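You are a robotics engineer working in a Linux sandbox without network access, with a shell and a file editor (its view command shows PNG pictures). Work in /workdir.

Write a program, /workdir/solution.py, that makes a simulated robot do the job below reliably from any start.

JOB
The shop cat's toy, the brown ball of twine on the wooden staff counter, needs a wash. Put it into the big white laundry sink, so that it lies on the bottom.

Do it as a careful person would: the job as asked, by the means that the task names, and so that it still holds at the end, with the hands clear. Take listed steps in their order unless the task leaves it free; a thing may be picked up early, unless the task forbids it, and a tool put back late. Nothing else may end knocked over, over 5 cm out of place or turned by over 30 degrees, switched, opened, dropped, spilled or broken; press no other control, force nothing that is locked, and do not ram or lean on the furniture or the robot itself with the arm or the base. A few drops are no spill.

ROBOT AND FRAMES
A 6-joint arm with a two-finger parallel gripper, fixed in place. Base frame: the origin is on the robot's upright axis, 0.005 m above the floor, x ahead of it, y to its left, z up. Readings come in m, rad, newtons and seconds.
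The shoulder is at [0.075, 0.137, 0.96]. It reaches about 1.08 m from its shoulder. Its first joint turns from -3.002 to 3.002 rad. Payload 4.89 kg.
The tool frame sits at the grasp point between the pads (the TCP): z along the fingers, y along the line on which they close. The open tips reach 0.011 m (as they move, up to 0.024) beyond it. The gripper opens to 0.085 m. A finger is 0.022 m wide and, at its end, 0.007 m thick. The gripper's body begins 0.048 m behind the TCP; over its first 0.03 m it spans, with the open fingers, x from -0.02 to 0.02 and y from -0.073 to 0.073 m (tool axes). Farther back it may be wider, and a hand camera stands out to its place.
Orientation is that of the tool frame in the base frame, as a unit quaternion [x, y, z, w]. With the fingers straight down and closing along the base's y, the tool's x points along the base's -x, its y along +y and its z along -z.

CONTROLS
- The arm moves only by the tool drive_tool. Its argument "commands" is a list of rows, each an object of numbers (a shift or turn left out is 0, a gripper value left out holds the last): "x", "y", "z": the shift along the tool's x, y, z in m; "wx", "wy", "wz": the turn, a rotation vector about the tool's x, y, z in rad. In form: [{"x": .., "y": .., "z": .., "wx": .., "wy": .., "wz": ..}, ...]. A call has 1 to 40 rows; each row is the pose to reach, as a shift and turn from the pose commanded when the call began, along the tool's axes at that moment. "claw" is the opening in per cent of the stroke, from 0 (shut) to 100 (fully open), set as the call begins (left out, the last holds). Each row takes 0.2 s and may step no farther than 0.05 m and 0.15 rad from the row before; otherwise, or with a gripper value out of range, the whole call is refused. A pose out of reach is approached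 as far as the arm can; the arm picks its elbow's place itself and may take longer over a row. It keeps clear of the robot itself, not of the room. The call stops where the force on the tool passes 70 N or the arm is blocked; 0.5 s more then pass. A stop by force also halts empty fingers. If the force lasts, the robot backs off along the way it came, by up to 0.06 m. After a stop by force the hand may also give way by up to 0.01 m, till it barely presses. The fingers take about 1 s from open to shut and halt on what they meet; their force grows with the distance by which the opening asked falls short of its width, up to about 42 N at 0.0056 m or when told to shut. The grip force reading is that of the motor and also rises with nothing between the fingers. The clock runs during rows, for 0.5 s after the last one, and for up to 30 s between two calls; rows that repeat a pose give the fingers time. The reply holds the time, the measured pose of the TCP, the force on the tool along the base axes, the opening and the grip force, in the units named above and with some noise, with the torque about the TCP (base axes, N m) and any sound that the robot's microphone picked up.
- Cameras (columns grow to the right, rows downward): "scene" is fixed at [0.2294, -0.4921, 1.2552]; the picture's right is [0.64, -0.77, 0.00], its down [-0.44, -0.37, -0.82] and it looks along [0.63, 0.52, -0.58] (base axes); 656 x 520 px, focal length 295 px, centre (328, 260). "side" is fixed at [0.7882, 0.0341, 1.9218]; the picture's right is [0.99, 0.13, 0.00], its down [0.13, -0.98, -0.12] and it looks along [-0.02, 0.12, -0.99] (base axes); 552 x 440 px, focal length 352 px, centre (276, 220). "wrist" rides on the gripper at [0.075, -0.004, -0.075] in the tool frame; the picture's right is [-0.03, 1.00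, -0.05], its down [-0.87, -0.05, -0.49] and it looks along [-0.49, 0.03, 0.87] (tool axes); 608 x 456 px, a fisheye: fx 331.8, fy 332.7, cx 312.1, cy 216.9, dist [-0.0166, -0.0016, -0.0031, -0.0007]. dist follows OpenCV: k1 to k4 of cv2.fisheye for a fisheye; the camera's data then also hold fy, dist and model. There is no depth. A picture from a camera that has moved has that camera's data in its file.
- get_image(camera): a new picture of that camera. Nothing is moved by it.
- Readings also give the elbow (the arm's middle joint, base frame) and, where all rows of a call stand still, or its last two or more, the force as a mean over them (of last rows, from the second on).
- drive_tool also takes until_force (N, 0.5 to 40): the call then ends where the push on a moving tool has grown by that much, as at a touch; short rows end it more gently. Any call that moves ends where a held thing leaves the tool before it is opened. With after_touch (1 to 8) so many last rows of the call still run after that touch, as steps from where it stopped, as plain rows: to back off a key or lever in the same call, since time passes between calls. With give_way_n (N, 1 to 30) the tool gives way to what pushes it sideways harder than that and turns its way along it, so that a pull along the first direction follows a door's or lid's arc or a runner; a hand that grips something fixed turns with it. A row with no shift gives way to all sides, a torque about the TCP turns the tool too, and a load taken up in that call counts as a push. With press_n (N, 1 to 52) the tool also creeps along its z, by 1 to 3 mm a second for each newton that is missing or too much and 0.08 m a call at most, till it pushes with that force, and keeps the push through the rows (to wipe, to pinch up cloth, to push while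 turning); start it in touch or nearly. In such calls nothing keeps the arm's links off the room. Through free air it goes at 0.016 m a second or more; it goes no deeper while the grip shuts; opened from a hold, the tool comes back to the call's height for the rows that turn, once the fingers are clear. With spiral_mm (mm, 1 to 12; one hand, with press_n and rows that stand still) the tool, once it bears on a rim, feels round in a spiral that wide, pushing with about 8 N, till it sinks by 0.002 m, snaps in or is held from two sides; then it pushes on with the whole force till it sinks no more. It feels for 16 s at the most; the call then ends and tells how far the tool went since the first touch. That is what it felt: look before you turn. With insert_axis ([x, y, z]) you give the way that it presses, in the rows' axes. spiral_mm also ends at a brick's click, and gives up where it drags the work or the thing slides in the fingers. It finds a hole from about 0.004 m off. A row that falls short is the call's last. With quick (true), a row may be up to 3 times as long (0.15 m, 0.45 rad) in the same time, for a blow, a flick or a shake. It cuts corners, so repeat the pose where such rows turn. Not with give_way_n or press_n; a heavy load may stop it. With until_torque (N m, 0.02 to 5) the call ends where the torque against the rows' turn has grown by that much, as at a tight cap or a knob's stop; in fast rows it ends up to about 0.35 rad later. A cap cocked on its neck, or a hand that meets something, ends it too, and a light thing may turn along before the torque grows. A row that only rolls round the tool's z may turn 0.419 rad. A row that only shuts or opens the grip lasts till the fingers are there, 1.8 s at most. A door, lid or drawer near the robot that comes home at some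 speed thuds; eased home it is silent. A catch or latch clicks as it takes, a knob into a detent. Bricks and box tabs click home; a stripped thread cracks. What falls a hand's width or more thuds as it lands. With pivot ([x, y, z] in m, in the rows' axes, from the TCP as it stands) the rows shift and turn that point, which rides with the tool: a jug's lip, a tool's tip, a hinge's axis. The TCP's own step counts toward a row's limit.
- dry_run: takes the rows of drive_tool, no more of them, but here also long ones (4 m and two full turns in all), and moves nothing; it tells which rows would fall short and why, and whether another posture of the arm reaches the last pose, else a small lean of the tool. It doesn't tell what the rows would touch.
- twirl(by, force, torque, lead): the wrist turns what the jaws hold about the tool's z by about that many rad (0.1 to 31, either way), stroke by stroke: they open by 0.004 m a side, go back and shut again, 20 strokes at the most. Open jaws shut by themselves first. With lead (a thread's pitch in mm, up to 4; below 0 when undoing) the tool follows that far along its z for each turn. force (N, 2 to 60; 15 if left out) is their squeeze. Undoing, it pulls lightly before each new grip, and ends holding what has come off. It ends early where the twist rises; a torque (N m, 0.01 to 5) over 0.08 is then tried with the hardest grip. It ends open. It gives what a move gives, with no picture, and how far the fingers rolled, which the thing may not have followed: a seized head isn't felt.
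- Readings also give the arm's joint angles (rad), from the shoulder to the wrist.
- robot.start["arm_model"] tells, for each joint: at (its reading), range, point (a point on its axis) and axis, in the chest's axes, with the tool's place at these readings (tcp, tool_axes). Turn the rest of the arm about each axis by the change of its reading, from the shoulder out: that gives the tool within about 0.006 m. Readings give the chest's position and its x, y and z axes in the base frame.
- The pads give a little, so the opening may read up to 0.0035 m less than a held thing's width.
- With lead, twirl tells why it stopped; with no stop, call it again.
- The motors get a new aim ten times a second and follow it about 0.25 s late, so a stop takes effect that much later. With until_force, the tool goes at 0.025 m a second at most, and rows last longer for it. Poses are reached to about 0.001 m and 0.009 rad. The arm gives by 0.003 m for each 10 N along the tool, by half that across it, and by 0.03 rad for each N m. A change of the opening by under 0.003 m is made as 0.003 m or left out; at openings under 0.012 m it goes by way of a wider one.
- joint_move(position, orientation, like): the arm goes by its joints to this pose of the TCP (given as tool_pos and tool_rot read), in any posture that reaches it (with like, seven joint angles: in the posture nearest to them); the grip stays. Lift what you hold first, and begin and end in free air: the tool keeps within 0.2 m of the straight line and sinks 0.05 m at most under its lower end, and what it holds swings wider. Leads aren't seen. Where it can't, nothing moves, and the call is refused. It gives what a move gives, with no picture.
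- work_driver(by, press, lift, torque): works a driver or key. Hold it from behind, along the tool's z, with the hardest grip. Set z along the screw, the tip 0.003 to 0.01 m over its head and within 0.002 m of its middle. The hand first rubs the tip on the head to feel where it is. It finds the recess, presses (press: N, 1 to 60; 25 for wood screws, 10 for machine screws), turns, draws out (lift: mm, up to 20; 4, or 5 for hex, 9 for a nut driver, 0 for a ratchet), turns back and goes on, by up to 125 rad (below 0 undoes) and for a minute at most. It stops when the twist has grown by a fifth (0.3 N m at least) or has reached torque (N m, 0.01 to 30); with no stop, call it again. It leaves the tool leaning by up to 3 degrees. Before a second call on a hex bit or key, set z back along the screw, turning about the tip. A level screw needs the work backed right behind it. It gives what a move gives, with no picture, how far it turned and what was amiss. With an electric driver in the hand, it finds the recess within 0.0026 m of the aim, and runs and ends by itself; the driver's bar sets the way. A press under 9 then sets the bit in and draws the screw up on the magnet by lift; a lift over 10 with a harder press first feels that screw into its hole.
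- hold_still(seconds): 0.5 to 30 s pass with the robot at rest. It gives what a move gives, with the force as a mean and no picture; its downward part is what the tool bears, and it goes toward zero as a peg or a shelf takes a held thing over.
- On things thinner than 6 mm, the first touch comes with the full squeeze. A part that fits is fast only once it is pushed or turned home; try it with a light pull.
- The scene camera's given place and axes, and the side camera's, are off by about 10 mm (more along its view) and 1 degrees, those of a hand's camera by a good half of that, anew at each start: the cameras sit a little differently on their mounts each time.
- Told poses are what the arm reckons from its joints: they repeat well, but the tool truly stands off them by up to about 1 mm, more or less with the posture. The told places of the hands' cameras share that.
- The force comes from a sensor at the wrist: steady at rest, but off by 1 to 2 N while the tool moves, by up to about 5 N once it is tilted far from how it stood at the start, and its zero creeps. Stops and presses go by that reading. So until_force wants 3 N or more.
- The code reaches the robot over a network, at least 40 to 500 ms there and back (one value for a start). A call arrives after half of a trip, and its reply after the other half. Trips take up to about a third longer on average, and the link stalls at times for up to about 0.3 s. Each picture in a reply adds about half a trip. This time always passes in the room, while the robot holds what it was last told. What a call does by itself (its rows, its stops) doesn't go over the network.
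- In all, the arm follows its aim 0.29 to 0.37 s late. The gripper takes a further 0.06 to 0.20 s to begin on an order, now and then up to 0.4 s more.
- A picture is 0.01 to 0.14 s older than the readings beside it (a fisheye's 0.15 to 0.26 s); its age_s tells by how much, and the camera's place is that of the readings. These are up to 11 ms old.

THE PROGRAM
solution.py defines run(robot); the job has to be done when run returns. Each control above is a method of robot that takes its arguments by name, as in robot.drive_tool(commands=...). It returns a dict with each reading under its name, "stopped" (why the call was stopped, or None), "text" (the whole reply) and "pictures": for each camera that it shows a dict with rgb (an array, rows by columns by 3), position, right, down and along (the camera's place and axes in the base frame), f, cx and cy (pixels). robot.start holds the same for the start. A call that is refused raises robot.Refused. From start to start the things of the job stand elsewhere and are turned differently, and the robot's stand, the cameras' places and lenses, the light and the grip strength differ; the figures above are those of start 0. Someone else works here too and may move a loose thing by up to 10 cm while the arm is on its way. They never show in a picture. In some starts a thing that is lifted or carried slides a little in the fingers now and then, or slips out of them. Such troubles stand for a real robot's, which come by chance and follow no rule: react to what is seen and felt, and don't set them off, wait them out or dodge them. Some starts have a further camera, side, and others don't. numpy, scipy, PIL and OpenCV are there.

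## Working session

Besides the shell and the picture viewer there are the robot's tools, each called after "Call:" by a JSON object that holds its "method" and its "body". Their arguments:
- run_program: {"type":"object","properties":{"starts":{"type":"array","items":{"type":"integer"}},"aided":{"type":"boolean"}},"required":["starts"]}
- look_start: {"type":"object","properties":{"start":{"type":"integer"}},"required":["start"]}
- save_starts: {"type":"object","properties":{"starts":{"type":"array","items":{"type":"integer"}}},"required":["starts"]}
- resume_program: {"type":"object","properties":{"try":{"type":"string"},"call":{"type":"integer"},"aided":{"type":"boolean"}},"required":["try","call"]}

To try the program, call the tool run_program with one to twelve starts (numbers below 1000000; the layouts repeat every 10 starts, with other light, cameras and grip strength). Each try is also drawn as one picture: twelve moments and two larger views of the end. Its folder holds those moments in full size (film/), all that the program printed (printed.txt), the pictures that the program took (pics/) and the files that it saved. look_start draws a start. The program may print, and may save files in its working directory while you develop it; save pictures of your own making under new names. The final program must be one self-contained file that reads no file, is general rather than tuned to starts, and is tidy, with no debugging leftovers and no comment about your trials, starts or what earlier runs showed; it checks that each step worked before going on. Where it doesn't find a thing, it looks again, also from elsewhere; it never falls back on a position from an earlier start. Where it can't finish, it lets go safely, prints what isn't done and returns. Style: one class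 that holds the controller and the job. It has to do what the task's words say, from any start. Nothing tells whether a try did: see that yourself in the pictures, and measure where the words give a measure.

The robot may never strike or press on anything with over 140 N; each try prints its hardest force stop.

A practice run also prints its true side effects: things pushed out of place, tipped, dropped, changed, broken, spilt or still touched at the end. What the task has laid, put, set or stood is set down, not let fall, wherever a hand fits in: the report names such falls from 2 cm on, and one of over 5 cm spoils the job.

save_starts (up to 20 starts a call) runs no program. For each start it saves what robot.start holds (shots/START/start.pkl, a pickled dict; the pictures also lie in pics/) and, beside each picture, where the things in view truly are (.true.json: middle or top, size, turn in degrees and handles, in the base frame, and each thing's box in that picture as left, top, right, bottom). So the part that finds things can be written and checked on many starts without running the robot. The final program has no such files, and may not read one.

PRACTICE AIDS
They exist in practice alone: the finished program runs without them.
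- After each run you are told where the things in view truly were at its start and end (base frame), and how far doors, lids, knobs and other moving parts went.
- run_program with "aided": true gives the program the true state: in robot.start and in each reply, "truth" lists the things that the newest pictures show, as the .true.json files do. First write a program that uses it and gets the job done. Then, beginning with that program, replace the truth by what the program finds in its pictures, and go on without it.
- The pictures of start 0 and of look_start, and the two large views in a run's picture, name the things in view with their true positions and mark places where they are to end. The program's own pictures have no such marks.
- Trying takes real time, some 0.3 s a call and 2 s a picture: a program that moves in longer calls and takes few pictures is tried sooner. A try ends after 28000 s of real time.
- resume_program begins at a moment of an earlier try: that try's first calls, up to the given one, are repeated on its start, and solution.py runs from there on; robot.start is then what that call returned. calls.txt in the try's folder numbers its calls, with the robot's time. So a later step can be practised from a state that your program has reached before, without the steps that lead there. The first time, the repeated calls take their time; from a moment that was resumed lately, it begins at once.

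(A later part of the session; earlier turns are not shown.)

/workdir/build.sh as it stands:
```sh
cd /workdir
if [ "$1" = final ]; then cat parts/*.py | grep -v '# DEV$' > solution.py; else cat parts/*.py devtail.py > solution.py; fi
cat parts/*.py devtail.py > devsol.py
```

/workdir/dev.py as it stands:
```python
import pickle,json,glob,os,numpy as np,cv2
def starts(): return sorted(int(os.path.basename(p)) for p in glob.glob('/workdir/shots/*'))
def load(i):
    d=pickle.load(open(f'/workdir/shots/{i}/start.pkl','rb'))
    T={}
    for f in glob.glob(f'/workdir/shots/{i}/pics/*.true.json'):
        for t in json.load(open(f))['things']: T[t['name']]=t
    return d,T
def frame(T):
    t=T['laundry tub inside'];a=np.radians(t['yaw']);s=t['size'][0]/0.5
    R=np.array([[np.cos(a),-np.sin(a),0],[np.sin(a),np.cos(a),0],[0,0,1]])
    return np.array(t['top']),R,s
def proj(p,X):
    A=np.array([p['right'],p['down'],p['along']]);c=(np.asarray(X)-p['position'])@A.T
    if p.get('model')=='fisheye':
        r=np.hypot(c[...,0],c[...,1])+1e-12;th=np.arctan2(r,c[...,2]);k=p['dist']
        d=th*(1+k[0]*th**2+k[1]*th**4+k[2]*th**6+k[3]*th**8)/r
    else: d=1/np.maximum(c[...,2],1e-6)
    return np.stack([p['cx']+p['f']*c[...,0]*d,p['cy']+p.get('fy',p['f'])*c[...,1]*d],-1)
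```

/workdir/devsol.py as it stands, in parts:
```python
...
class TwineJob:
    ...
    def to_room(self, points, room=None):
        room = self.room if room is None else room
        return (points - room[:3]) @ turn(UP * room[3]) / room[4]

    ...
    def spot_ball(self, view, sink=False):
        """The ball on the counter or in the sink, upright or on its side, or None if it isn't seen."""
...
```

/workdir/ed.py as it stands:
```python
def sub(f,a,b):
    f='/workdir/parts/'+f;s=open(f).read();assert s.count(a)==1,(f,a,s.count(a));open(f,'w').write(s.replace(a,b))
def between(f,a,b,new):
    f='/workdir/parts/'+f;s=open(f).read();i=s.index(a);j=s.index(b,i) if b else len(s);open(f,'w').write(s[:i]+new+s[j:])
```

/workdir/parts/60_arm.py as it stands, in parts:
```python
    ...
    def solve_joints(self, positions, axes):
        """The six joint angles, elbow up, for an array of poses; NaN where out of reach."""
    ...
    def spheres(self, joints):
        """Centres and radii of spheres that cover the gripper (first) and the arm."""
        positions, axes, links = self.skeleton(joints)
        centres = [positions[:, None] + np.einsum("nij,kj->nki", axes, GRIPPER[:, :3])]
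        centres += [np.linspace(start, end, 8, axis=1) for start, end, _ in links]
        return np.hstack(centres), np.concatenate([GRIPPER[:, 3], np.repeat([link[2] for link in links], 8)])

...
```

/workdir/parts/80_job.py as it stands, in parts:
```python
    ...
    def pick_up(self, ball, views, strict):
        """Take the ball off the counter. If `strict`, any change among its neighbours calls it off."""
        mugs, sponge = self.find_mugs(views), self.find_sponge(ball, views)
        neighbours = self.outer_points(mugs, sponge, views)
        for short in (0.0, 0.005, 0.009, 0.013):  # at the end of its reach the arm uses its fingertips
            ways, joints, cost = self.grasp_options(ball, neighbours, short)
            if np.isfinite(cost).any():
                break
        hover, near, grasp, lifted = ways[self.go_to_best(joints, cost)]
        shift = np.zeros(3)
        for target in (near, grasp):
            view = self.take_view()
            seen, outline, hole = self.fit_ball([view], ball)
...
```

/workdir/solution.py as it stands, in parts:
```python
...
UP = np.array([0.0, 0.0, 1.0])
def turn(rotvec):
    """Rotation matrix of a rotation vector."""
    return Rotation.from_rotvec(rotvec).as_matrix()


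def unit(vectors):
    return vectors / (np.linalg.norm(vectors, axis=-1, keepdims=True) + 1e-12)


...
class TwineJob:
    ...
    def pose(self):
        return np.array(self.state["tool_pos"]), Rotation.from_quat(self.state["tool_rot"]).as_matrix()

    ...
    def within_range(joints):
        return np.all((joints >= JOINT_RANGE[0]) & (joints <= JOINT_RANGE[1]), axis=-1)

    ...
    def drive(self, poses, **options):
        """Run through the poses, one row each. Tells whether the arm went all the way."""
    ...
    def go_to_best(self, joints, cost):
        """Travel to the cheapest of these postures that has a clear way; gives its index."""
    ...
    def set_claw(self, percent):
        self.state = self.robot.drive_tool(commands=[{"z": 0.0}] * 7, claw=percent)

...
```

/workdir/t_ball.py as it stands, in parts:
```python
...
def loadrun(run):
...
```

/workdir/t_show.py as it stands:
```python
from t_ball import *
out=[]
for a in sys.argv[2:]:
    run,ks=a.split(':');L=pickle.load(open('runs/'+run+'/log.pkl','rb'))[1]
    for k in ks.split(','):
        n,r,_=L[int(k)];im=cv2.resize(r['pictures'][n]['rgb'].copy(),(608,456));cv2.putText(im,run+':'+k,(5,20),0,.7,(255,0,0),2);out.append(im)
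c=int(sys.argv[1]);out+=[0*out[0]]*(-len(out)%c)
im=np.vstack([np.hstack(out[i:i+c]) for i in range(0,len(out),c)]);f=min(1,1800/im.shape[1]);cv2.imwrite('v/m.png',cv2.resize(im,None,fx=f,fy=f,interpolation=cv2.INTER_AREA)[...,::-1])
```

View /workdir/v/m.png

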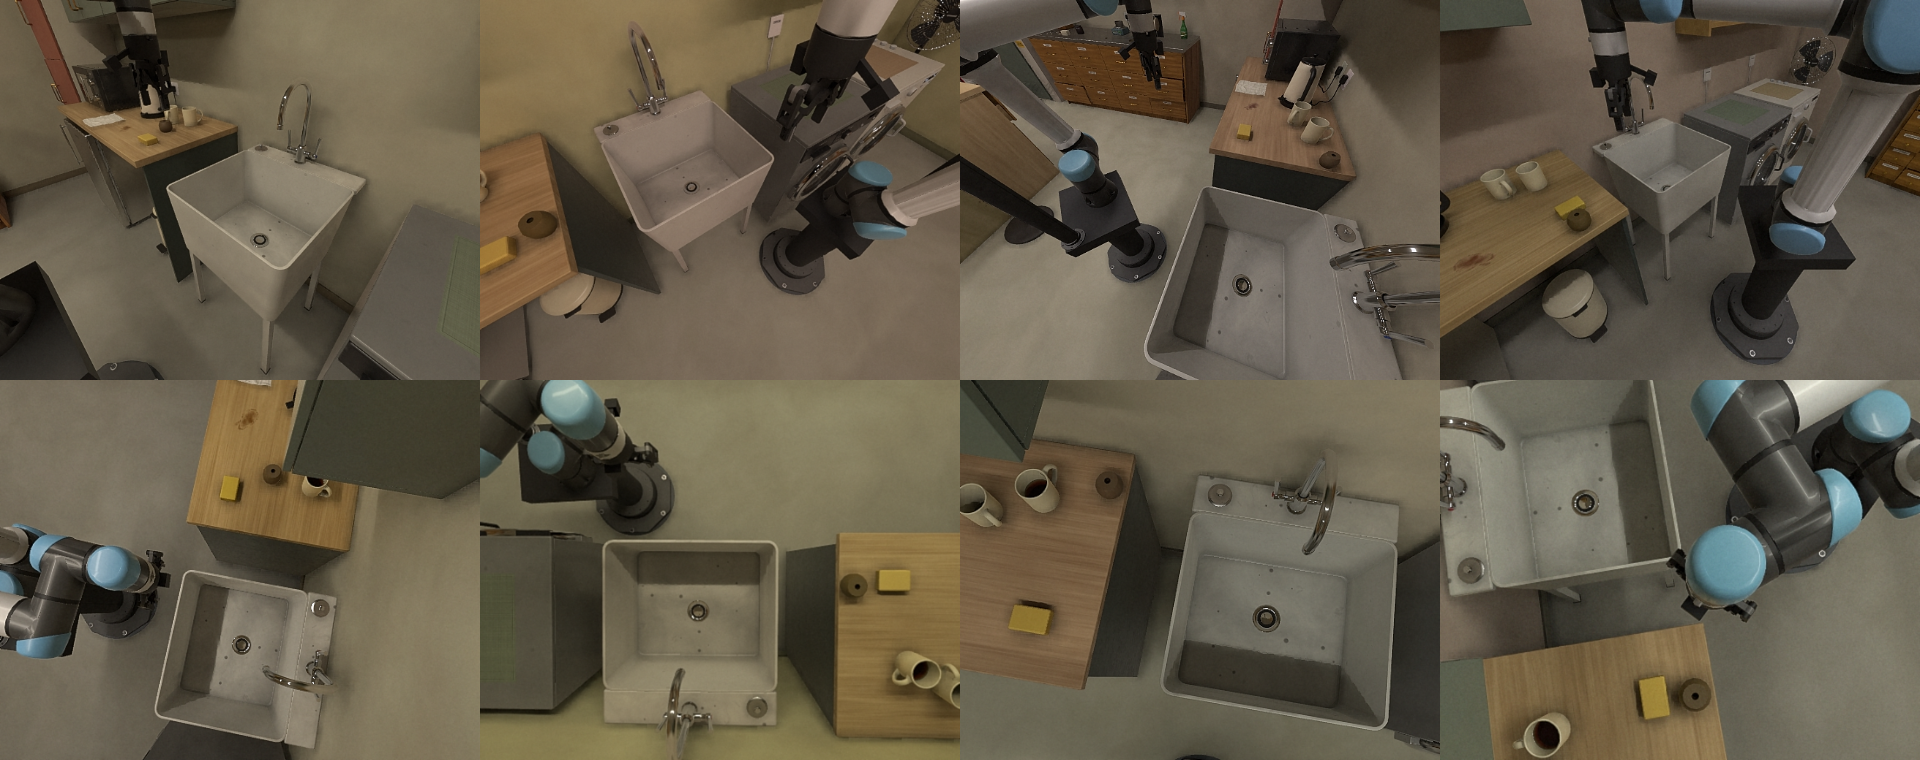

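```bash
cd /workdir && python - <<'E'
from t_ball import *
out=[]
for i in (5,8,2,9):
    d,T=load(i);P=d['pictures'];col=[]
    for a,b in (('scene','side'),('side','scene')):
        im=P[a]['rgb'].copy();p=proj(P[a],P[b]['position']);print(i,a,p);cv2.circle(im,tuple(np.clip(p,-999,9999).astype(int)),12,(255,0,0),2);col.append(cv2.resize(im,(480,380)))
    out.append(np.vstack(col))
cv2.imwrite('v/m.png',np.hstack(out)[...,::-1])
for run in sorted(glob.glob('runs/00[67]*')):
    J,V,TT=loadrun(run);c=J.robot.start['pictures']['scene']['position']
    q=np.array([J.solve_joints(*v['tool']) for v in V]);C,r=J.spheres(q);print(run,np.round((np.linalg.norm(C-c,axis=-1)-r).min(1),2))
E
```

```text
5 scene [-3.9420e+07 -1.3327e+08]
5 side [748.1667 193.0569]
8 scene [ 5.0565e+06 -1.3757e+08]
8 side [575.0632 198.9615]
2 scene [ 172.07   -698.5063]
2 side [ 374.9708 1187.1078]
9 scene [ 265.6363 -179.4012]
9 side [ 240.8898 -277.8721]
runs/006_start20 [0.57 0.62 0.62 0.78 0.64 0.78 0.78 0.56 0.38]
runs/006_start21 [0.69 0.84 0.84 0.89 0.9  0.9  0.9  0.7  0.67 0.74]
runs/006_start22 [0.59 0.63 0.63 0.68 0.76 0.72 0.73 0.59 0.45]
runs/006_start23 [0.07 0.35 0.35 0.33 0.49 0.44 0.46 0.44 0.43 0.41]
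runs/006_start24 [0.44 0.37 0.37 0.33 0.35 0.33 0.33 0.49 0.57]
runs/006_start25 [0.42 0.35 0.35 0.33 0.39 0.43 0.43 0.48 0.55]
runs/006_start26 [0.04 0.42 0.42 0.58 0.52 0.49 0.52 0.21 0.2 ]
runs/006_start27 [0.48 0.4  0.4  0.35 0.46 0.42 0.42 0.42 0.33 0.35 0.37 0.37 0.5  0.45 0.53]
runs/006_start28 [0.13 0.44 0.44 0.56 0.5  0.56 0.55 0.26 0.16]
runs/006_start29 [0.4  0.33 0.33 0.31 0.4  0.33 0.33 0.42 0.49]
runs/006_start30 [0.57 0.63 0.63 0.76 0.63 0.79 0.78 0.55 0.39]
runs/006_start37 [0.57 0.51 0.51 0.54 0.47 0.56 0.56 0.56 0.5  0.55 0.56 0.55 0.62 0.66]Traceback (most recent call last):
  File "<stdin>", line 10, in <module>
KeyError: 'scene'
```

View /workdir/v/m.png

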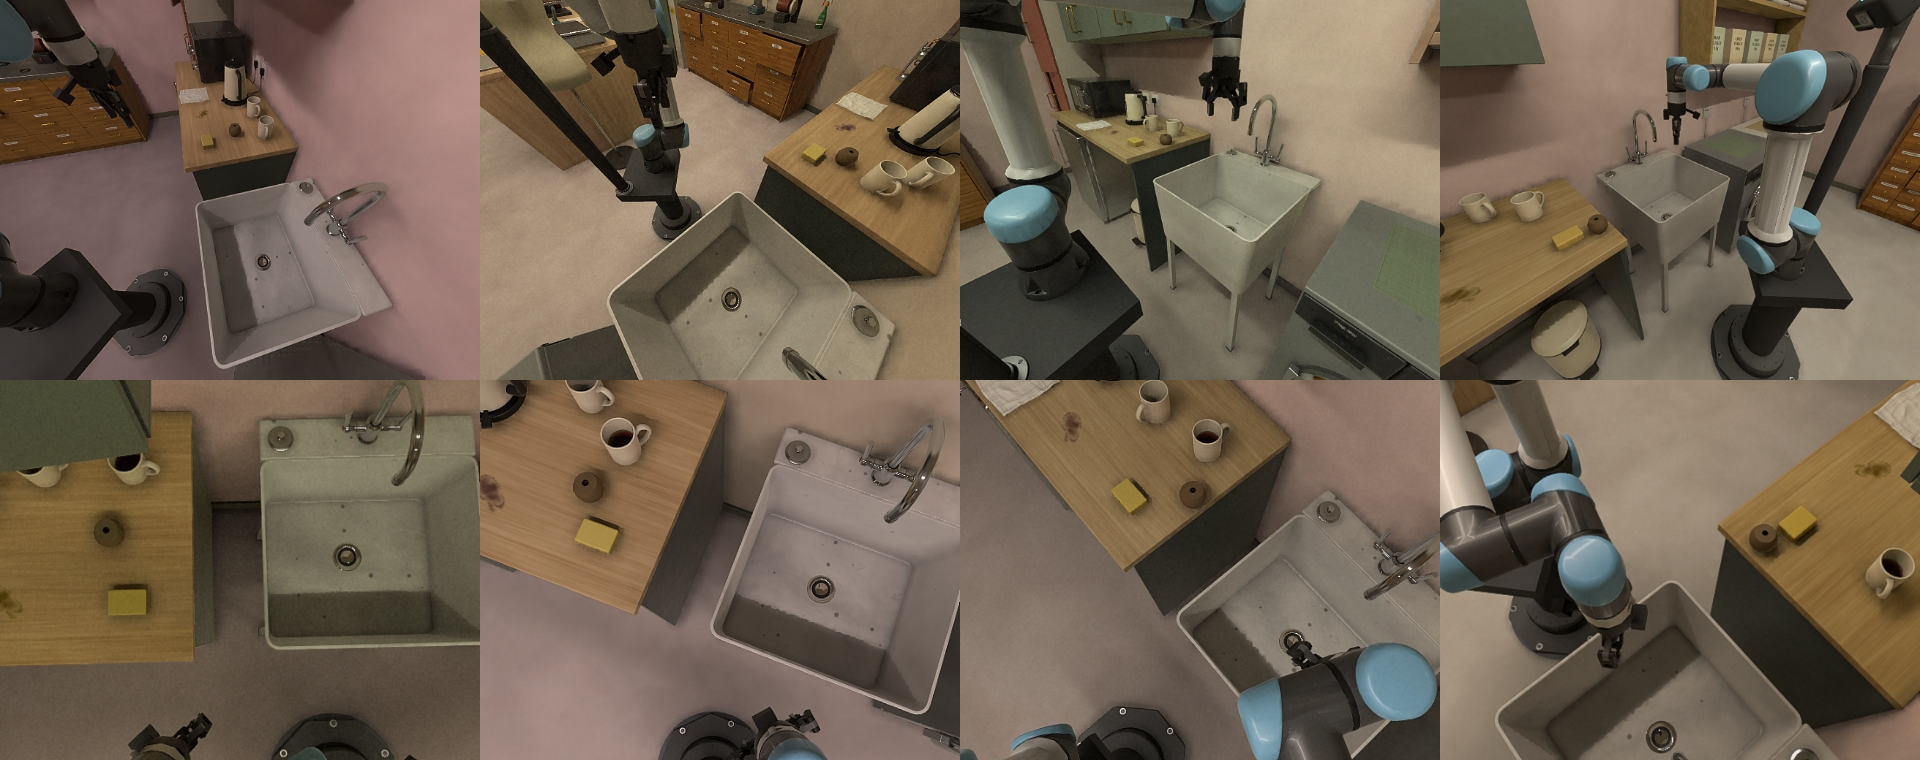

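```bash
cd /workdir && rm v/m.png; python - <<'E'
from dev import *
out=[]
D=[(i,load(i)[0]) for i in starts()]+[(p,pickle.load(open(p,'rb'))[0]) for p in glob.glob('runs/006*/log.pkl')]
print('without side',[i for i,d in D if 'side' not in d['pictures']])
for i,d in D:
    P=d['pictures']
    if 'side' not in P: continue
    p=proj(P['side'],P['scene']['position']);im=P['side']['rgb'].copy()
    if 0<p[0]<im.shape[1] and 0<p[1]<im.shape[0]:
        print(i,p);cv2.circle(im,tuple(p.astype(int)),20,(255,0,0),2);out.append(cv2.resize(im,(400,320)))
cv2.imwrite('v/m.png',np.hstack(out[:3])[...,::-1])
E
```

```text
without side []
908 [115.20569628 287.96959877]
runs/006_start23/log.pkl [547.69146325 333.19657638]
```

View /workdir/v/m.png

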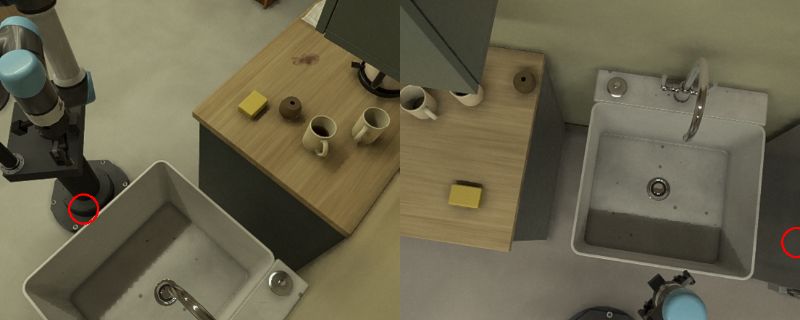

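```bash
cd /workdir && python - <<'E'
from ed import *
sub('80_job.py','(0.0, 0.005, 0.009, 0.013)','(0.0, 0.005, 0.009, 0.013, 0.016)')
E
cat > inject.py <<'E'
SINKS = [[0.768, -0.121], [0.614, 0.409], [0.717, -0.069], [0.436, -0.635], [0.478, -0.506], [0.568, -0.477], [0.499, -0.625], [0.479, -0.589], [0.441, -0.65], [0.51, -0.498]]
_Dev = Dev
class Dev(_Dev):
    fired = False
    def __init__(self, robot):
        top = [t for t in robot.start['truth'] if t['name'].startswith('laundry')][0]['top']
        self.mode = MODES[np.linalg.norm(np.subtract(SINKS, top[:2]), axis=1).argmin()]; print('mode', self.mode)
        robot.start['pictures'].pop('side', None)
        super().__init__(robot)
    def guess_rooms(self, views):
        rooms = super().guess_rooms(views)
        if 'blind' in self.mode and len(views) < 5: return [rooms[0] + [0.3, 0.2, 0, 0.7, 0]]
        return rooms
    def lose(self):
        self.fired = True; self.set_claw(100); self.set_claw(0); raise RuntimeError('test: ball lost')
    def put_in_sink(self):
        if 'putback' in self.mode: raise RuntimeError('test: no way')
        if not self.fired and 'drop' in self.mode: self.lose()
        if not self.fired and 'lay' in self.mode:
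            ball, (spot, axes) = self.held
            for sign in (1, -1):
                a = axes @ turn([0, sign * 1.0, 0]); q = self.solve_joints(spot + 0.15 * UP, a)
                if a[:, 2] @ (spot - self.shoulder) > 0 and self.within_range(q): break
            self.go_to_best(q[None], [0.0]); self.way_out = [spot + 0.15 * UP]; self.set_down(spot + .008 * UP); self.fired = True
            raise RuntimeError('test: ball laid')
        super().put_in_sink()
    def set_down(self, spot):
        if not self.fired and 'sinkfall' in self.mode:
            p, a = self.pose(); self.drive([(p, a @ turn([0, 0, k * 0.3])) for k in range(1, 3)] ); p, a = self.pose()
            self.drive([(p, turn(np.cross(unit(p * [1, 1, 0]), UP) * 0.12 * k) @ a) for k in range(1, 9)]); self.lose()
        super().set_down(spot)
E
sh build.sh; cat inject.py >> solution.py; echo "MODES=['drop','blind','sinkfall','blind','lay','drop','sinkfall','putback','drop','lay']" >> solution.py
```

```text
(no output)
```

Call:
{"method": "run_program", "body": {"starts": [40,41,42,43,44,45,46,47,48,49], "aided": true}}

```text
start 40: the program ran to its end; ended at 189 s after 73 calls; force stops 0; side effects: none; picture: runs/008_start40/film.png
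truly, at the start (base frame, m): ball of twine middle [0.829, 0.52, 0.891], turned -55.0 degrees; laundry tub inside top [0.768, -0.121, 0.515], turned -94.0 degrees
truly, at the end (base frame, m): ball of twine middle [0.653, -0.012, 0.547], turned 104.0 degrees; laundry tub inside top [0.768, -0.121, 0.515], turned -94.0 degrees; tap spout middle [0.98, -0.134, 1.063], turned to 0.0 degrees (shut 0.0, open 60.0); cold tap middle [1.05, -0.199, 0.875], turned to -0.0 degrees (shut 0.0, open 85.0); hot tap middle [1.057, -0.079, 0.875], turned to 0.0 degrees (shut 0.0, open 85.0); tumble dryer water tank middle [0.559, -0.64, 0.721], slid to 0.0 (shut 0.0, open 0.189)
truly, parts that move: tap spout turns from 0 (shut) to 60 (open) degrees: 0 at the start, 0 to 0 on the way, 0 at the end; kettle switch turns from 0 (shut) to 14 (open) degrees: 0 at the start, 0 to 0 on the way, 0 at the end; kettle lid turns from 0 (shut) to 82 (open) degrees: -0 at the start, -0 to -0 on the way, -0 at the end; hot tap turns from 0 (shut) to 85 (open) degrees: 0 at the start, 0 to 0 on the way, 0 at the end; cold tap turns from 0 (shut) to 85 (open) degrees: -0 at the start, -0 to -0 on the way, -0 at the end; tumble dryer water tank slides from 0 (shut) to 189 (open) mm: 0 at the start, 0 to 0 on the way, 0 at the end
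mode drop
A step failed: the ball is no longer where it was.
A step failed: test: ball lost.
Done: the ball of twine lies on the bottom of the sink.

start 41: the program ran to its end; ended at 115 s after 52 calls; force stops 0; side effects: none; picture: runs/008_start41/film.png
truly, at the start (base frame, m): ball of twine middle [0.527, 0.93, 1.011], turned -1.0 degrees; laundry tub inside top [0.614, 0.409, 0.586], turned -93.0 degrees
truly, at the end (base frame, m): ball of twine middle [0.686, 0.515, 0.616], turned -28.0 degrees; laundry tub inside top [0.614, 0.409, 0.586], turned -93.0 degrees; sponge middle [0.517, 1.055, 0.997]
truly, parts that move: tap spout turns from 0 (shut) to 60 (open) degrees: 0 at the start, 0 to 0 on the way, 0 at the end; hot tap turns from 0 (shut) to 85 (open) degrees: 0 at the start, 0 to 0 on the way, 0 at the end; cold tap turns from 0 (shut) to 85 (open) degrees: 0 at the start, 0 to 0 on the way, 0 at the end
mode blind
Done: the ball of twine lies on the bottom of the sink.

start 42: the program ran to its end; ended at 95 s after 39 calls; force stops 0; side effects: twine was dropped, not set down; ball of twine was let fall 37 cm into its place; picture: runs/008_start42/film.png
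truly, at the start (base frame, m): ball of twine middle [0.747, 0.39, 0.895], turned 65.0 degrees; laundry tub inside top [0.717, -0.069, 0.521], turned -93.0 degrees; sponge middle [0.627, 0.502, 0.884]; mug middle [0.887, 0.466, 0.915], turned -11.0 degrees
truly, at the end (base frame, m): ball of twine middle [0.555, 0.014, 0.556], turned 124.0 degrees; laundry tub inside top [0.717, -0.069, 0.521], turned -93.0 degrees; tap spout middle [0.928, -0.079, 1.068], turned to 0.0 degrees (shut 0.0, open 60.0); cold tap middle [0.999, -0.142, 0.88], turned to -0.0 degrees (shut 0.0, open 85.0); hot tap middle [1.004, -0.022, 0.88], turned to 0.0 degrees (shut 0.0, open 85.0)
truly, parts that move: tap spout turns from 0 (shut) to 60 (open) degrees: 0 at the start, 0 to 0 on the way, 0 at the end; kettle switch turns from 0 (shut) to 14 (open) degrees: 0 at the start, 0 to 0 on the way, 0 at the end; kettle lid turns from 0 (shut) to 82 (open) degrees: -0 at the start, -0 to -0 on the way, -0 at the end; hot tap turns from 0 (shut) to 85 (open) degrees: 0 at the start, 0 to 0 on the way, 0 at the end; cold tap turns from 0 (shut) to 85 (open) degrees: -0 at the start, -0 to -0 on the way, -0 at the end
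mode sinkfall
A step failed: test: ball lost.
Done: the ball of twine lies on the bottom of the sink.

start 43: the program ran to its end; ended at 123 s after 49 calls; force stops 0; side effects: none; picture: runs/008_start43/film.png
truly, at the start (base frame, m): ball of twine middle [0.976, -0.481, 0.972], turned -161.0 degrees; laundry tub inside top [0.436, -0.635, 0.565], turned -138.0 degrees
truly, at the end (base frame, m): ball of twine middle [0.429, -0.473, 0.591], turned 49.0 degrees; laundry tub inside top [0.436, -0.635, 0.565], turned -138.0 degrees; tap spout middle [0.591, -0.806, 1.162], turned to 0.0 degrees (shut 0.0, open 60.0); cold tap middle [0.596, -0.91, 0.957], turned to -0.0 degrees (shut 0.0, open 85.0); hot tap middle [0.693, -0.821, 0.957], turned to 0.0 degrees (shut 0.0, open 85.0)
truly, parts that move: tap spout turns from 0 (shut) to 60 (open) degrees: 0 at the start, 0 to 0 on the way, 0 at the end; hot tap turns from 0 (shut) to 85 (open) degrees: 0 at the start, 0 to 0 on the way, 0 at the end; cold tap turns from 0 (shut) to 85 (open) degrees: -0 at the start, -0 to -0 on the way, -0 at the end
mode blind
Done: the ball of twine lies on the bottom of the sink.

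start 44: the program ran to its end; ended at 75 s after 38 calls; force stops 0; side effects: the hand isn't clear of twine; picture: runs/008_start44/film.png
truly, at the start (base frame, m): ball of twine middle [0.727, 0.042, 0.88], turned -47.0 degrees; laundry tub inside top [0.478, -0.506, 0.509], turned -134.0 degrees; sponge middle [0.783, -0.024, 0.868]
truly, at the end (base frame, m): ball of twine middle [0.732, 0.054, 0.886], turned 0.0 degrees; laundry tub inside top [0.478, -0.506, 0.509], turned -134.0 degrees; sponge middle [0.783, -0.024, 0.868]; mug middle [0.98, -0.165, 0.898], turned -36.0 degrees; mug middle [1.049, -0.103, 0.898], turned 151.0 degrees; kettle switch middle [1.127, 0.113, 0.889], turned to 0.0 degrees (shut 0.0, open 14.0)
truly, parts that move: tap spout turns from 0 (shut) to 60 (open) degrees: 0 at the start, 0 to 0 on the way, 0 at the end; kettle switch turns from 0 (shut) to 14 (open) degrees: 0 at the start, 0 to 0 on the way, 0 at the end; kettle lid turns from 0 (shut) to 82 (open) degrees: -0 at the start, -0 to -0 on the way, -0 at the end
mode lay
A step failed: test: ball laid.
A step failed: a move ended early (out of reach).
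A step failed: a move ended early (out of reach).
A step failed: a move ended early (out of reach).
A step failed: a move ended early (out of reach).
A step failed: a move ended early (out of reach).
A step failed: a move ended early (out of reach).
A step failed: a move ended early (out of reach).
A step failed: a move ended early (out of reach).
A step failed: a move ended early (out of reach).
The hand couldn't be freed: a move ended early (out of reach).
Not done: the ball of twine wasn't brought to the bottom of the sink; a move ended early (out of reach).

start 45: the program ran to its end; ended at 147 s after 70 calls; force stops 0; side effects: none; picture: runs/008_start45/film.png
truly, at the start (base frame, m): ball of twine middle [0.986, -0.054, 0.878], turned -39.0 degrees; laundry tub inside top [0.568, -0.477, 0.509], turned -131.0 degrees; sponge middle [0.846, 0.017, 0.866]
truly, at the end (base frame, m): ball of twine middle [0.565, -0.352, 0.535], turned 102.0 degrees; laundry tub inside top [0.568, -0.477, 0.509], turned -131.0 degrees; tap spout middle [0.724, -0.614, 1.047], turned to 0.0 degrees (shut 0.0, open 60.0); cold tap middle [0.74, -0.706, 0.862], turned to 0.0 degrees (shut 0.0, open 85.0); hot tap middle [0.817, -0.617, 0.862], turned to 0.0 degrees (shut 0.0, open 85.0); tumble dryer water tank middle [0.096, -0.756, 0.712], slid to 0.0 (shut 0.0, open 0.185)
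truly, parts that move: tap spout turns from 0 (shut) to 60 (open) degrees: 0 at the start, 0 to 0 on the way, 0 at the end; kettle switch turns from 0 (shut) to 14 (open) degrees: 0 at the start, 0 to 0 on the way, 0 at the end; kettle lid turns from 0 (shut) to 82 (open) degrees: -0 at the start, -0 to -0 on the way, -0 at the end; hot tap turns from 0 (shut) to 85 (open) degrees: 0 at the start, 0 to 0 on the way, 0 at the end; cold tap turns from 0 (shut) to 85 (open) degrees: 0 at the start, 0 to 0 on the way, 0 at the end; tumble dryer water tank slides from 0 (shut) to 185 (open) mm: 0 at the start, 0 to 0 on the way, 0 at the end
mode drop
A step failed: the ball is no longer where it was.
A step failed: test: ball lost.
Done: the ball of twine lies on the bottom of the sink.

start 46: the program ran to its end; ended at 169 s after 83 calls; force stops 0; side effects: none; picture: runs/008_start46/film.png
truly, at the start (base frame, m): ball of twine middle [0.926, -0.165, 1.01], turned 179.0 degrees; laundry tub inside top [0.499, -0.625, 0.587], turned -133.0 degrees
truly, at the end (base frame, m): ball of twine middle [0.503, -0.338, 0.625], turned 100.0 degrees; laundry tub inside top [0.499, -0.625, 0.587], turned -133.0 degrees; sponge middle [0.837, -0.068, 0.998]; mug middle [1.055, -0.268, 1.032], turned -55.0 degrees; mug middle [1.187, -0.173, 1.032], turned -140.0 degrees
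truly, parts that move: tap spout turns from 0 (shut) to 60 (open) degrees: 0 at the start, 0 to 0 on the way, 0 at the end; kettle switch turns from 0 (shut) to 14 (open) degrees: 0 at the start, 0 to 0 on the way, 0 at the end; hot tap turns from 0 (shut) to 85 (open) degrees: 0 at the start, 0 to 0 on the way, 0 at the end; cold tap turns from 0 (shut) to 85 (open) degrees: -0 at the start, -0 to -0 on the way, -0 at the end; kettle lid turns from 0 (shut) to 82 (open) degrees: -0 at the start, -0 to -0 on the way, -0 at the end
mode sinkfall
A step failed: test: ball lost.
Not done: the ball of twine wasn't brought to the bottom of the sink; the ball is seen neither on the counter nor in the sink.

start 47: the program ran to its end; ended at 102 s after 44 calls; force stops 0; side effects: none; picture: runs/008_start47/film.png
truly, at the start (base frame, m): ball of twine middle [0.955, -0.19, 0.915], turned 57.0 degrees; laundry tub inside top [0.479, -0.589, 0.531], turned -140.0 degrees
truly, at the end (base frame, m): ball of twine middle [1.05, -0.162, 0.915], turned 53.0 degrees; laundry tub inside top [0.479, -0.589, 0.531], turned -140.0 degrees; mug middle [1.036, -0.287, 0.936], turned -97.0 degrees; sponge middle [0.846, -0.121, 0.905]; mug middle [1.158, -0.273, 0.936], turned -166.0 degrees; kettle switch middle [1.218, -0.016, 0.927], turned to 0.0 degrees (shut 0.0, open 14.0); kettle middle [1.296, -0.072, 1.0], turned -140.0 degrees; kettle lid middle [1.317, -0.055, 1.098], turned to -0.0 degrees (shut 0.0, open 82.0); kettle base middle [1.319, -0.053, 0.901], turned -140.0 degrees
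truly, parts that move: tap spout turns from 0 (shut) to 60 (open) degrees: 0 at the start, 0 to 0 on the way, 0 at the end; kettle switch turns from 0 (shut) to 14 (open) degrees: 0 at the start, 0 to 0 on the way, 0 at the end; kettle lid turns from 0 (shut) to 82 (open) degrees: -0 at the start, -0 to -0 on the way, -0 at the end
mode putback
A step failed: the ball is no longer where it was.
A step failed: test: no way.
A step failed: test: no way.
A step failed: test: no way.
A step failed: test: no way.
A step failed: test: no way.
A step failed: test: no way.
A step failed: test: no way.
A step failed: test: no way.
A step failed: test: no way.
Not done: the ball of twine wasn't brought to the bottom of the sink; test: no way.

start 48: the program ran to its end; ended at 139 s after 55 calls; force stops 0; side effects: none; picture: runs/008_start48/film.png
truly, at the start (base frame, m): ball of twine middle [0.962, -0.164, 1.01], turned 43.0 degrees; laundry tub inside top [0.441, -0.65, 0.584], turned -139.0 degrees
truly, at the end (base frame, m): ball of twine middle [0.521, -0.495, 0.614], turned 163.0 degrees; laundry tub inside top [0.441, -0.65, 0.584], turned -139.0 degrees; cold tap middle [0.602, -0.939, 0.992], turned to -0.0 degrees (shut 0.0, open 85.0); tap spout middle [0.599, -0.831, 1.205], turned to 0.0 degrees (shut 0.0, open 60.0); hot tap middle [0.705, -0.849, 0.992], turned to 0.0 degrees (shut 0.0, open 85.0)
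truly, parts that move: tap spout turns from 0 (shut) to 60 (open) degrees: 0 at the start, 0 to 0 on the way, 0 at the end; kettle switch turns from 0 (shut) to 14 (open) degrees: 0 at the start, 0 to 0 on the way, 0 at the end; kettle lid turns from 0 (shut) to 82 (open) degrees: -0 at the start, -0 to -0 on the way, -0 at the end; hot tap turns from 0 (shut) to 85 (open) degrees: 0 at the start, 0 to 0 on the way, 0 at the end; cold tap turns from 0 (shut) to 85 (open) degrees: -0 at the start, -0 to -0 on the way, -0 at the end
mode drop
A step failed: test: ball lost.
Done: the ball of twine lies on the bottom of the sink.

start 49: the program ran to its end; ended at 129 s after 57 calls; force stops 0; side effects: none; picture: runs/008_start49/film.png
truly, at the start (base frame, m): ball of twine middle [0.731, -0.044, 0.916], turned 66.0 degrees; laundry tub inside top [0.51, -0.498, 0.531], turned -133.0 degrees; tap spout middle [0.67, -0.645, 1.094], turned to 0.0 degrees (shut 0.0, open 60.0)
truly, at the end (base frame, m): ball of twine middle [0.609, -0.39, 0.564], turned 110.0 degrees; laundry tub inside top [0.51, -0.498, 0.531], turned -133.0 degrees; tap spout middle [0.67, -0.645, 1.094], turned to 0.0 degrees (shut 0.0, open 60.0); cold tap middle [0.684, -0.742, 0.9], turned to -0.0 degrees (shut 0.0, open 85.0); hot tap middle [0.767, -0.651, 0.9], turned to 0.0 degrees (shut 0.0, open 85.0)
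truly, parts that move: tap spout turns from 0 (shut) to 60 (open) degrees: 0 at the start, 0 to 0 on the way, 0 at the end; hot tap turns from 0 (shut) to 85 (open) degrees: 0 at the start, 0 to 0 on the way, 0 at the end; cold tap turns from 0 (shut) to 85 (open) degrees: -0 at the start, -0 to -0 on the way, -0 at the end
mode lay
A step failed: test: ball laid.
Done: the ball of twine lies on the bottom of the sink.
```

```bash
cd /workdir && sed -n '18,32p' runs/008_start44/notes.txt | cut -c1-200; grep -v ^drive runs/008_start46/notes.txt | tail -n +12| cut -c1-200; for s in 40 45 48 49 42; do echo $s; grep -E '^(ball|joint|check|release|pic)' runs/008_start$s/notes.txt | tail -14 | cut -c1-150; done; python t_show.py 4 008_start46:7,8,9,10,11,12,13,14,15,16,17,18
```

```text
check [ 0.0007 -0.0005 -0.0002] 0.9444 1.0 2 223
drive 6 {'until_force': 5} 47.3 [0.7265, 0.0418, 0.8795] [0.7, -0.8, 0.1] 0.0853 0.1 
drive 7 {'claw': 0} 50.5 [0.7266, 0.0417, 0.8829] [0.2, -0.6, 6.2] 0.0555 55.4 
drive 2 {} 51.7 [0.7263, 0.042, 0.9048] [0.9, -0.9, -1.8] 0.0555 55.2 
drive 5 {} 53.5 [0.7257, 0.0419, 1.0261] [0.3, -0.5, -1.5] 0.0555 55.3 
drive 10 {} 56.3 [0.7269, 0.0418, 1.0337] [3.6, -1.4, 0.5] 0.0555 54.9 
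drive 4 {} 57.9 [0.7261, 0.0409, 0.945] [3.7, -1.5, 0.7] 0.0555 54.9 
drive 27 {'until_force': 4} 62.8 [0.7265, 0.0421, 0.8907] [4.1, -2.2, 1.8] 0.0555 54.5 stopped in row 21: the force on the tool changed by as much as was asked; the commanded pose now lies on the r
release [-0.0001  0.0004 -0.0002]
drive 7 {'claw': 100} 65.5 [0.7267, 0.0424, 0.891] [5.3, -0.7, 2.4] 0.0853 1.2 
drive 6 {} 66.5 [0.7265, 0.0424, 0.901] [3.0, -1.6, 1.2] 0.0849 0.1 
drive 6 {} 67.5 [0.7266, 0.0424, 0.9088] [3.7, -1.5, 0.9] 0.0849 0.0 
drive 5 {} 68.5 [0.7266, 0.0423, 0.909] [3.7, -1.6, 1.0] 0.0849 0.1 
drive 5 {} 69.5 [0.7266, 0.0423, 0.9089] [3.5, -1.7, 0.7] 0.0849 0.1 
drive 5 {} 70.5 [0.7266, 0.0423, 0.909] [3.7, -1.8, 0.8] 0.0849 0.1 
check [-0.0006  0.0009 -0.0009] 1.0 1.0 2 254
place -0.15 -0.06 [20.      0.6098] gap 0.0253 0.0632 [-0.9174  1.1008  1.2347  1.9941  1.6453 -0.2064]
pic 7 ([0.503, -0.338, 0.625], 112)
pic 8 ([0.503, -0.338, 0.625], 112)
pic 9 ([0.503, -0.338, 0.625], 112)
pic 10 ([0.503, -0.338, 0.625], 112)
pic 11 ([0.503, -0.338, 0.625], 112)
pic 12 ([0.503, -0.338, 0.625], 112)
pic 13 ([0.503, -0.338, 0.625], 112)
pic 14 ([0.503, -0.338, 0.625], 112)
pic 15 ([0.503, -0.338, 0.625], 112)
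pic 16 ([0.503, -0.338, 0.625], 112)
pic 17 ([0.503, -0.338, 0.625], 112)
pic 18 ([0.503, -0.338, 0.625], 112)
pic 19 ([0.503, -0.338, 0.625], 112)
pic 20 ([0.503, -0.338, 0.625], 112)
pic 21 ([0.503, -0.338, 0.625], 112)
pic 22 ([0.503, -0.338, 0.625], 112)
pic 23 ([0.503, -0.338, 0.625], 112)
pic 24 ([0.503, -0.338, 0.625], 112)
40
pic 12 ([0.851, 0.571, 0.897], 79)
pic 13 ([0.851, 0.571, 0.897], 79)
pic 14 ([0.851, 0.571, 0.897], 79)
pic 15 ([0.851, 0.571, 0.897], 79)
joint 0.9259 0.3958
ball [ 0.8502  0.5707  0.8983  0.0339  0.0267 -0.1665  1.5708] ERR [-0.0008 -0.0003  0.0013] [0.0009 0.0005]
pic 16 ([0.851, 0.571, 0.897], 79)
check [-0.0004  0.0001 -0.0014] 0.9722 0.625 2 257
pic 17 ([0.851, 0.571, 0.897], 79)
check [-0.0002  0.0004 -0.0015] 0.9444 0.3125 2 257
release [-0.0005  0.0006  0.0087]
pic 18 ([0.653, -0.012, 0.547], 88)
pic 19 ([0.653, -0.012, 0.547], 88)
joint 1.0 0.25
45
check [ 0.0026 -0.0005 -0.0016] 1.0 1.0 2 256
pic 12 ([0.969, -0.013, 0.878], 0)
pic 13 ([0.969, -0.013, 0.878], 0)
pic 14 ([0.969, -0.013, 0.878], 0)
joint 1.0 1.0
ball [ 0.9684 -0.0125  0.8785  0.0328  0.027  -0.1326  0.    ] ERR [-0.0006  0.0005  0.0005] [0.0016 0.0019]
pic 15 ([0.969, -0.013, 0.878], 0)
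check [-0.0006  0.     -0.0037] 0.9167 1.0 2 222
pic 16 ([0.969, -0.013, 0.878], 0)
check [-0.0011 -0.0003 -0.0034] 0.8889 1.0 2 222
release [0.0008 0.0005 0.0027]
pic 17 ([0.565, -0.352, 0.535], 0)
pic 18 ([0.565, -0.352, 0.535], 0)
joint 1.0 1.0
48
check [ 0.0005  0.0016 -0.0018] 1.0 0.75 2 236
pic 7 ([0.94, -0.149, 1.01], 0)
pic 8 ([0.94, -0.149, 1.01], 0)
pic 9 ([0.94, -0.149, 1.01], 0)
joint 0.9722 1.0
ball [ 0.9403 -0.1494  1.01    0.0391  0.0314  0.0072  0.    ] ERR [ 0.0003 -0.0004 -0.    ] [0.0022 0.0017]
pic 10 ([0.94, -0.149, 1.01], 0)
check [-0.0009 -0.     -0.0009] 0.9167 1.0 2 256
pic 11 ([0.94, -0.149, 1.01], 0)
check [-0.0011  0.0007 -0.0008] 0.9167 1.0 2 256
release [0.0002 0.0001 0.0031]
pic 12 ([0.521, -0.495, 0.614], 0)
pic 13 ([0.521, -0.495, 0.614], 0)
joint 1.0 1.0
49
release [-0.0001  0.0002  0.0007]
pic 7 ([0.723, -0.054, 0.923], 80)
pic 8 ([0.723, -0.054, 0.923], 80)
pic 9 ([0.723, -0.054, 0.923], 80)
joint 0.9444 0.2083
ball [ 0.7232 -0.0532  0.9224  0.0346  0.0268  0.3489  1.5708] ERR [ 0.0002  0.0008 -0.0006] [0.0012 0.0016]
pic 10 ([0.723, -0.054, 0.923], 80)
check [ 0.0011 -0.0005 -0.0004] 0.9722 0.875 2 223
pic 11 ([0.723, -0.054, 0.923], 80)
check [ 0.0011 -0.0003 -0.0001] 0.9444 0.875 2 223
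release [0.0002 0.0005 0.0098]
pic 12 ([0.609, -0.39, 0.564], 80)
pic 13 ([0.609, -0.39, 0.564], 80)
joint 1.0 0.9688
42
pic 2 ([0.747, 0.39, 0.895], 0)
pic 3 ([0.747, 0.39, 0.895], 0)
pic 4 ([0.747, 0.39, 0.895], 0)
joint 1.0 1.0
ball [ 0.7471  0.3897  0.8943  0.0348  0.0263 -0.0066  0.    ] ERR [ 0.0001 -0.0003 -0.0007] [0.0007 0.0037]
pic 5 ([0.747, 0.39, 0.895], 0)
check [-0.0001  0.0006  0.0019] 0.8889 1.0 2 223
pic 6 ([0.747, 0.39, 0.895], 0)
check [0.0011 0.0015 0.0023] 0.9722 1.0 2 223
pic 7 ([0.555, 0.014, 0.556], 58)
pic 8 ([0.555, 0.014, 0.556], 58)
pic 9 ([0.555, 0.014, 0.556], 58)
joint 1.0 0.1875
ball [0.5542 0.0126 0.5537 0.0335 0.0258 1.0793 1.5708] ERR [-0.0008 -0.0014 -0.0023] [-0.0021  0.0026]
```

View /workdir/v/m.png

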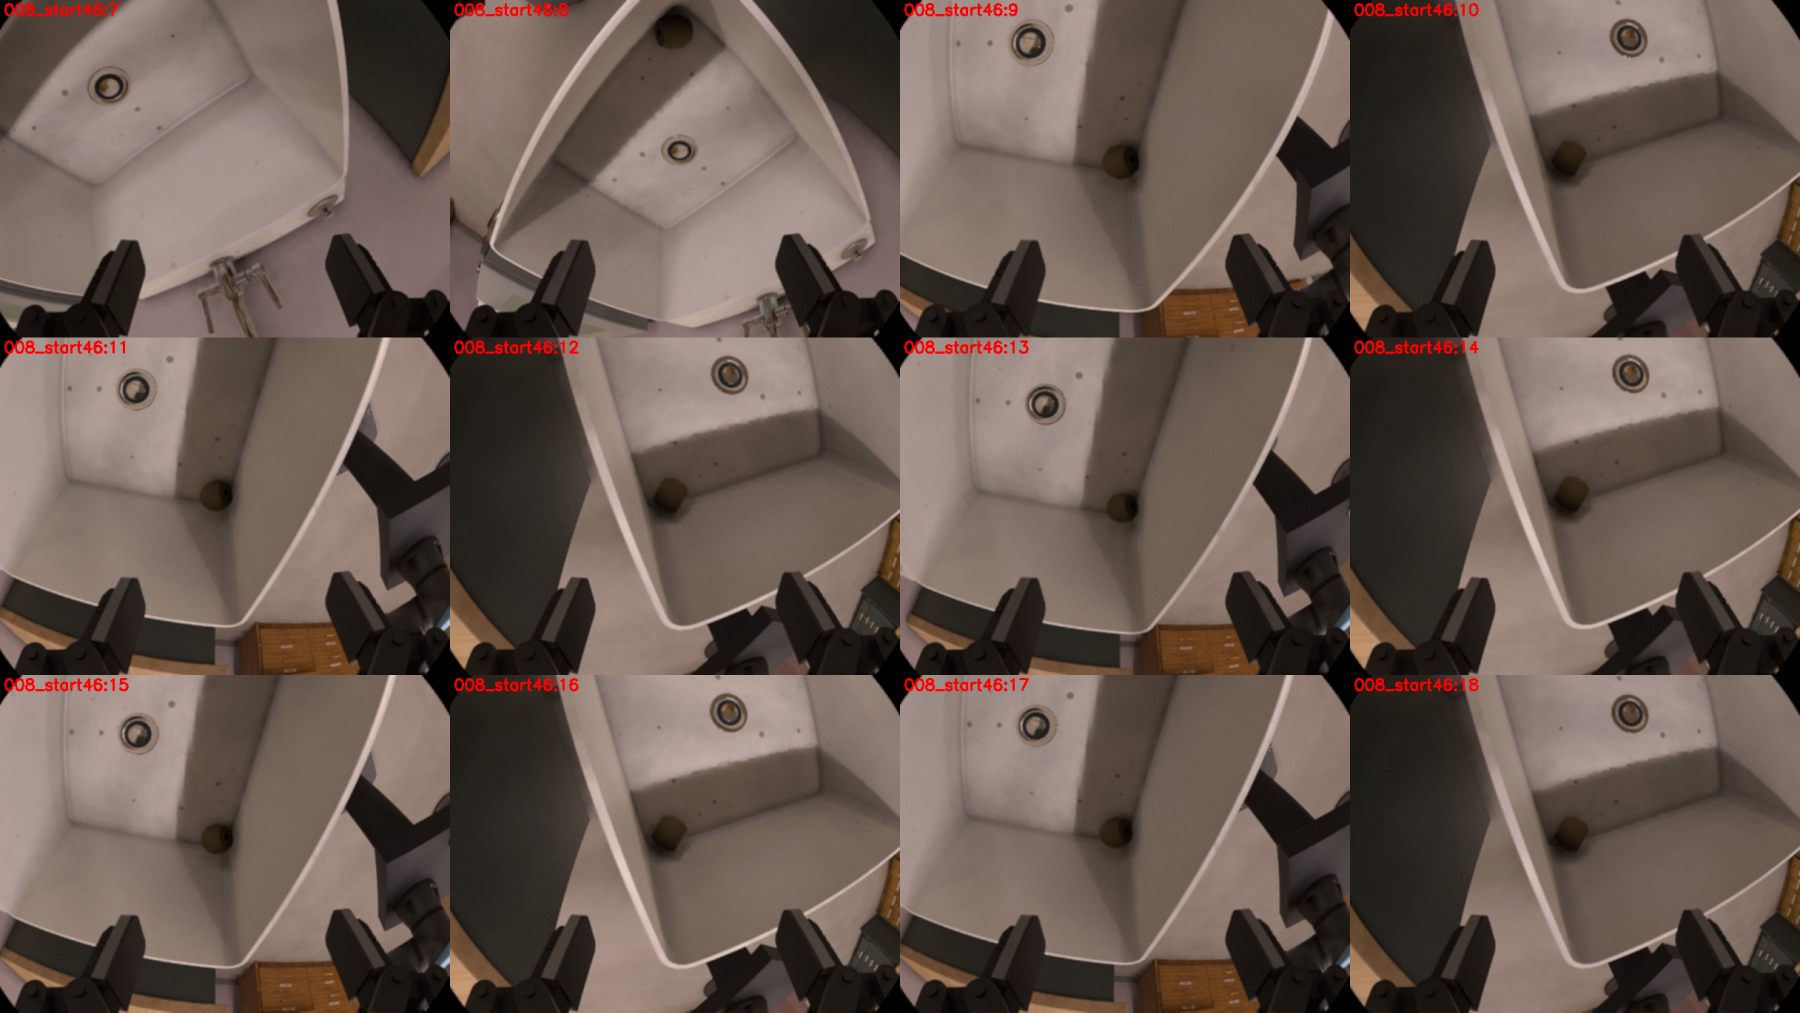

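```bash
cd /workdir && python - <<'E'
from t_ball import *
J,V,TT=loadrun('runs/008_start46')
for k in (8,9,10,11):
    J.cands=[];b=J.spot_ball(V[k],True);print(k,b,np.array(J.stats),J.cands[:1] and J.cands[0][3:5])
print(J.to_room(np.array([.503,-.338,.625])))
E
tail -n 14 runs/008_start44/calls.txt | cut -c1-400
```

```text
8 [ 0.5143 -0.3152  0.6216  0.0367  0.029   1.5685  1.5708] [ 1.3003 -1.5673 -0.076  -0.0265  0.6236  0.1034  0.2449] (0.8888888888888888, 0.5)
9 [ 0.4796 -0.3162  0.6194  0.0346  0.0258  2.6042  1.5708] [ 1.5723 -1.452  -0.0942 -0.072   1.1317  0.0691  0.1829] (0.8333333333333334, 0.375)
10 [ 0.5112 -0.2982  0.6213  0.0364  0.0283  0.4126  1.5708] [ 1.5989 -1.3555 -0.097  -0.0531  0.7214  0.0699  0.2157] (1.0, 0.1875)
11 [ 0.4836 -0.316   0.6201  0.0352  0.0269  2.4435  1.5708] [ 1.5765 -1.4419 -0.081  -0.048   1.1122  0.0776  0.2132] (0.8055555555555556, 0.0)
[-0.1979 -0.1802  0.0373]
25 56.3 s drive_tool
26 57.9 s drive_tool
27 62.8 s drive_tool
28 65.5 s drive_tool
29 66.5 s drive_tool
30 67.5 s drive_tool
31 68.5 s drive_tool
32 69.5 s drive_tool
33 70.5 s drive_tool
34 71.5 s drive_tool
35 72.5 s drive_tool
36 73.4 s drive_tool
37 74.4 s drive_tool
38 75.4 s drive_tool
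```

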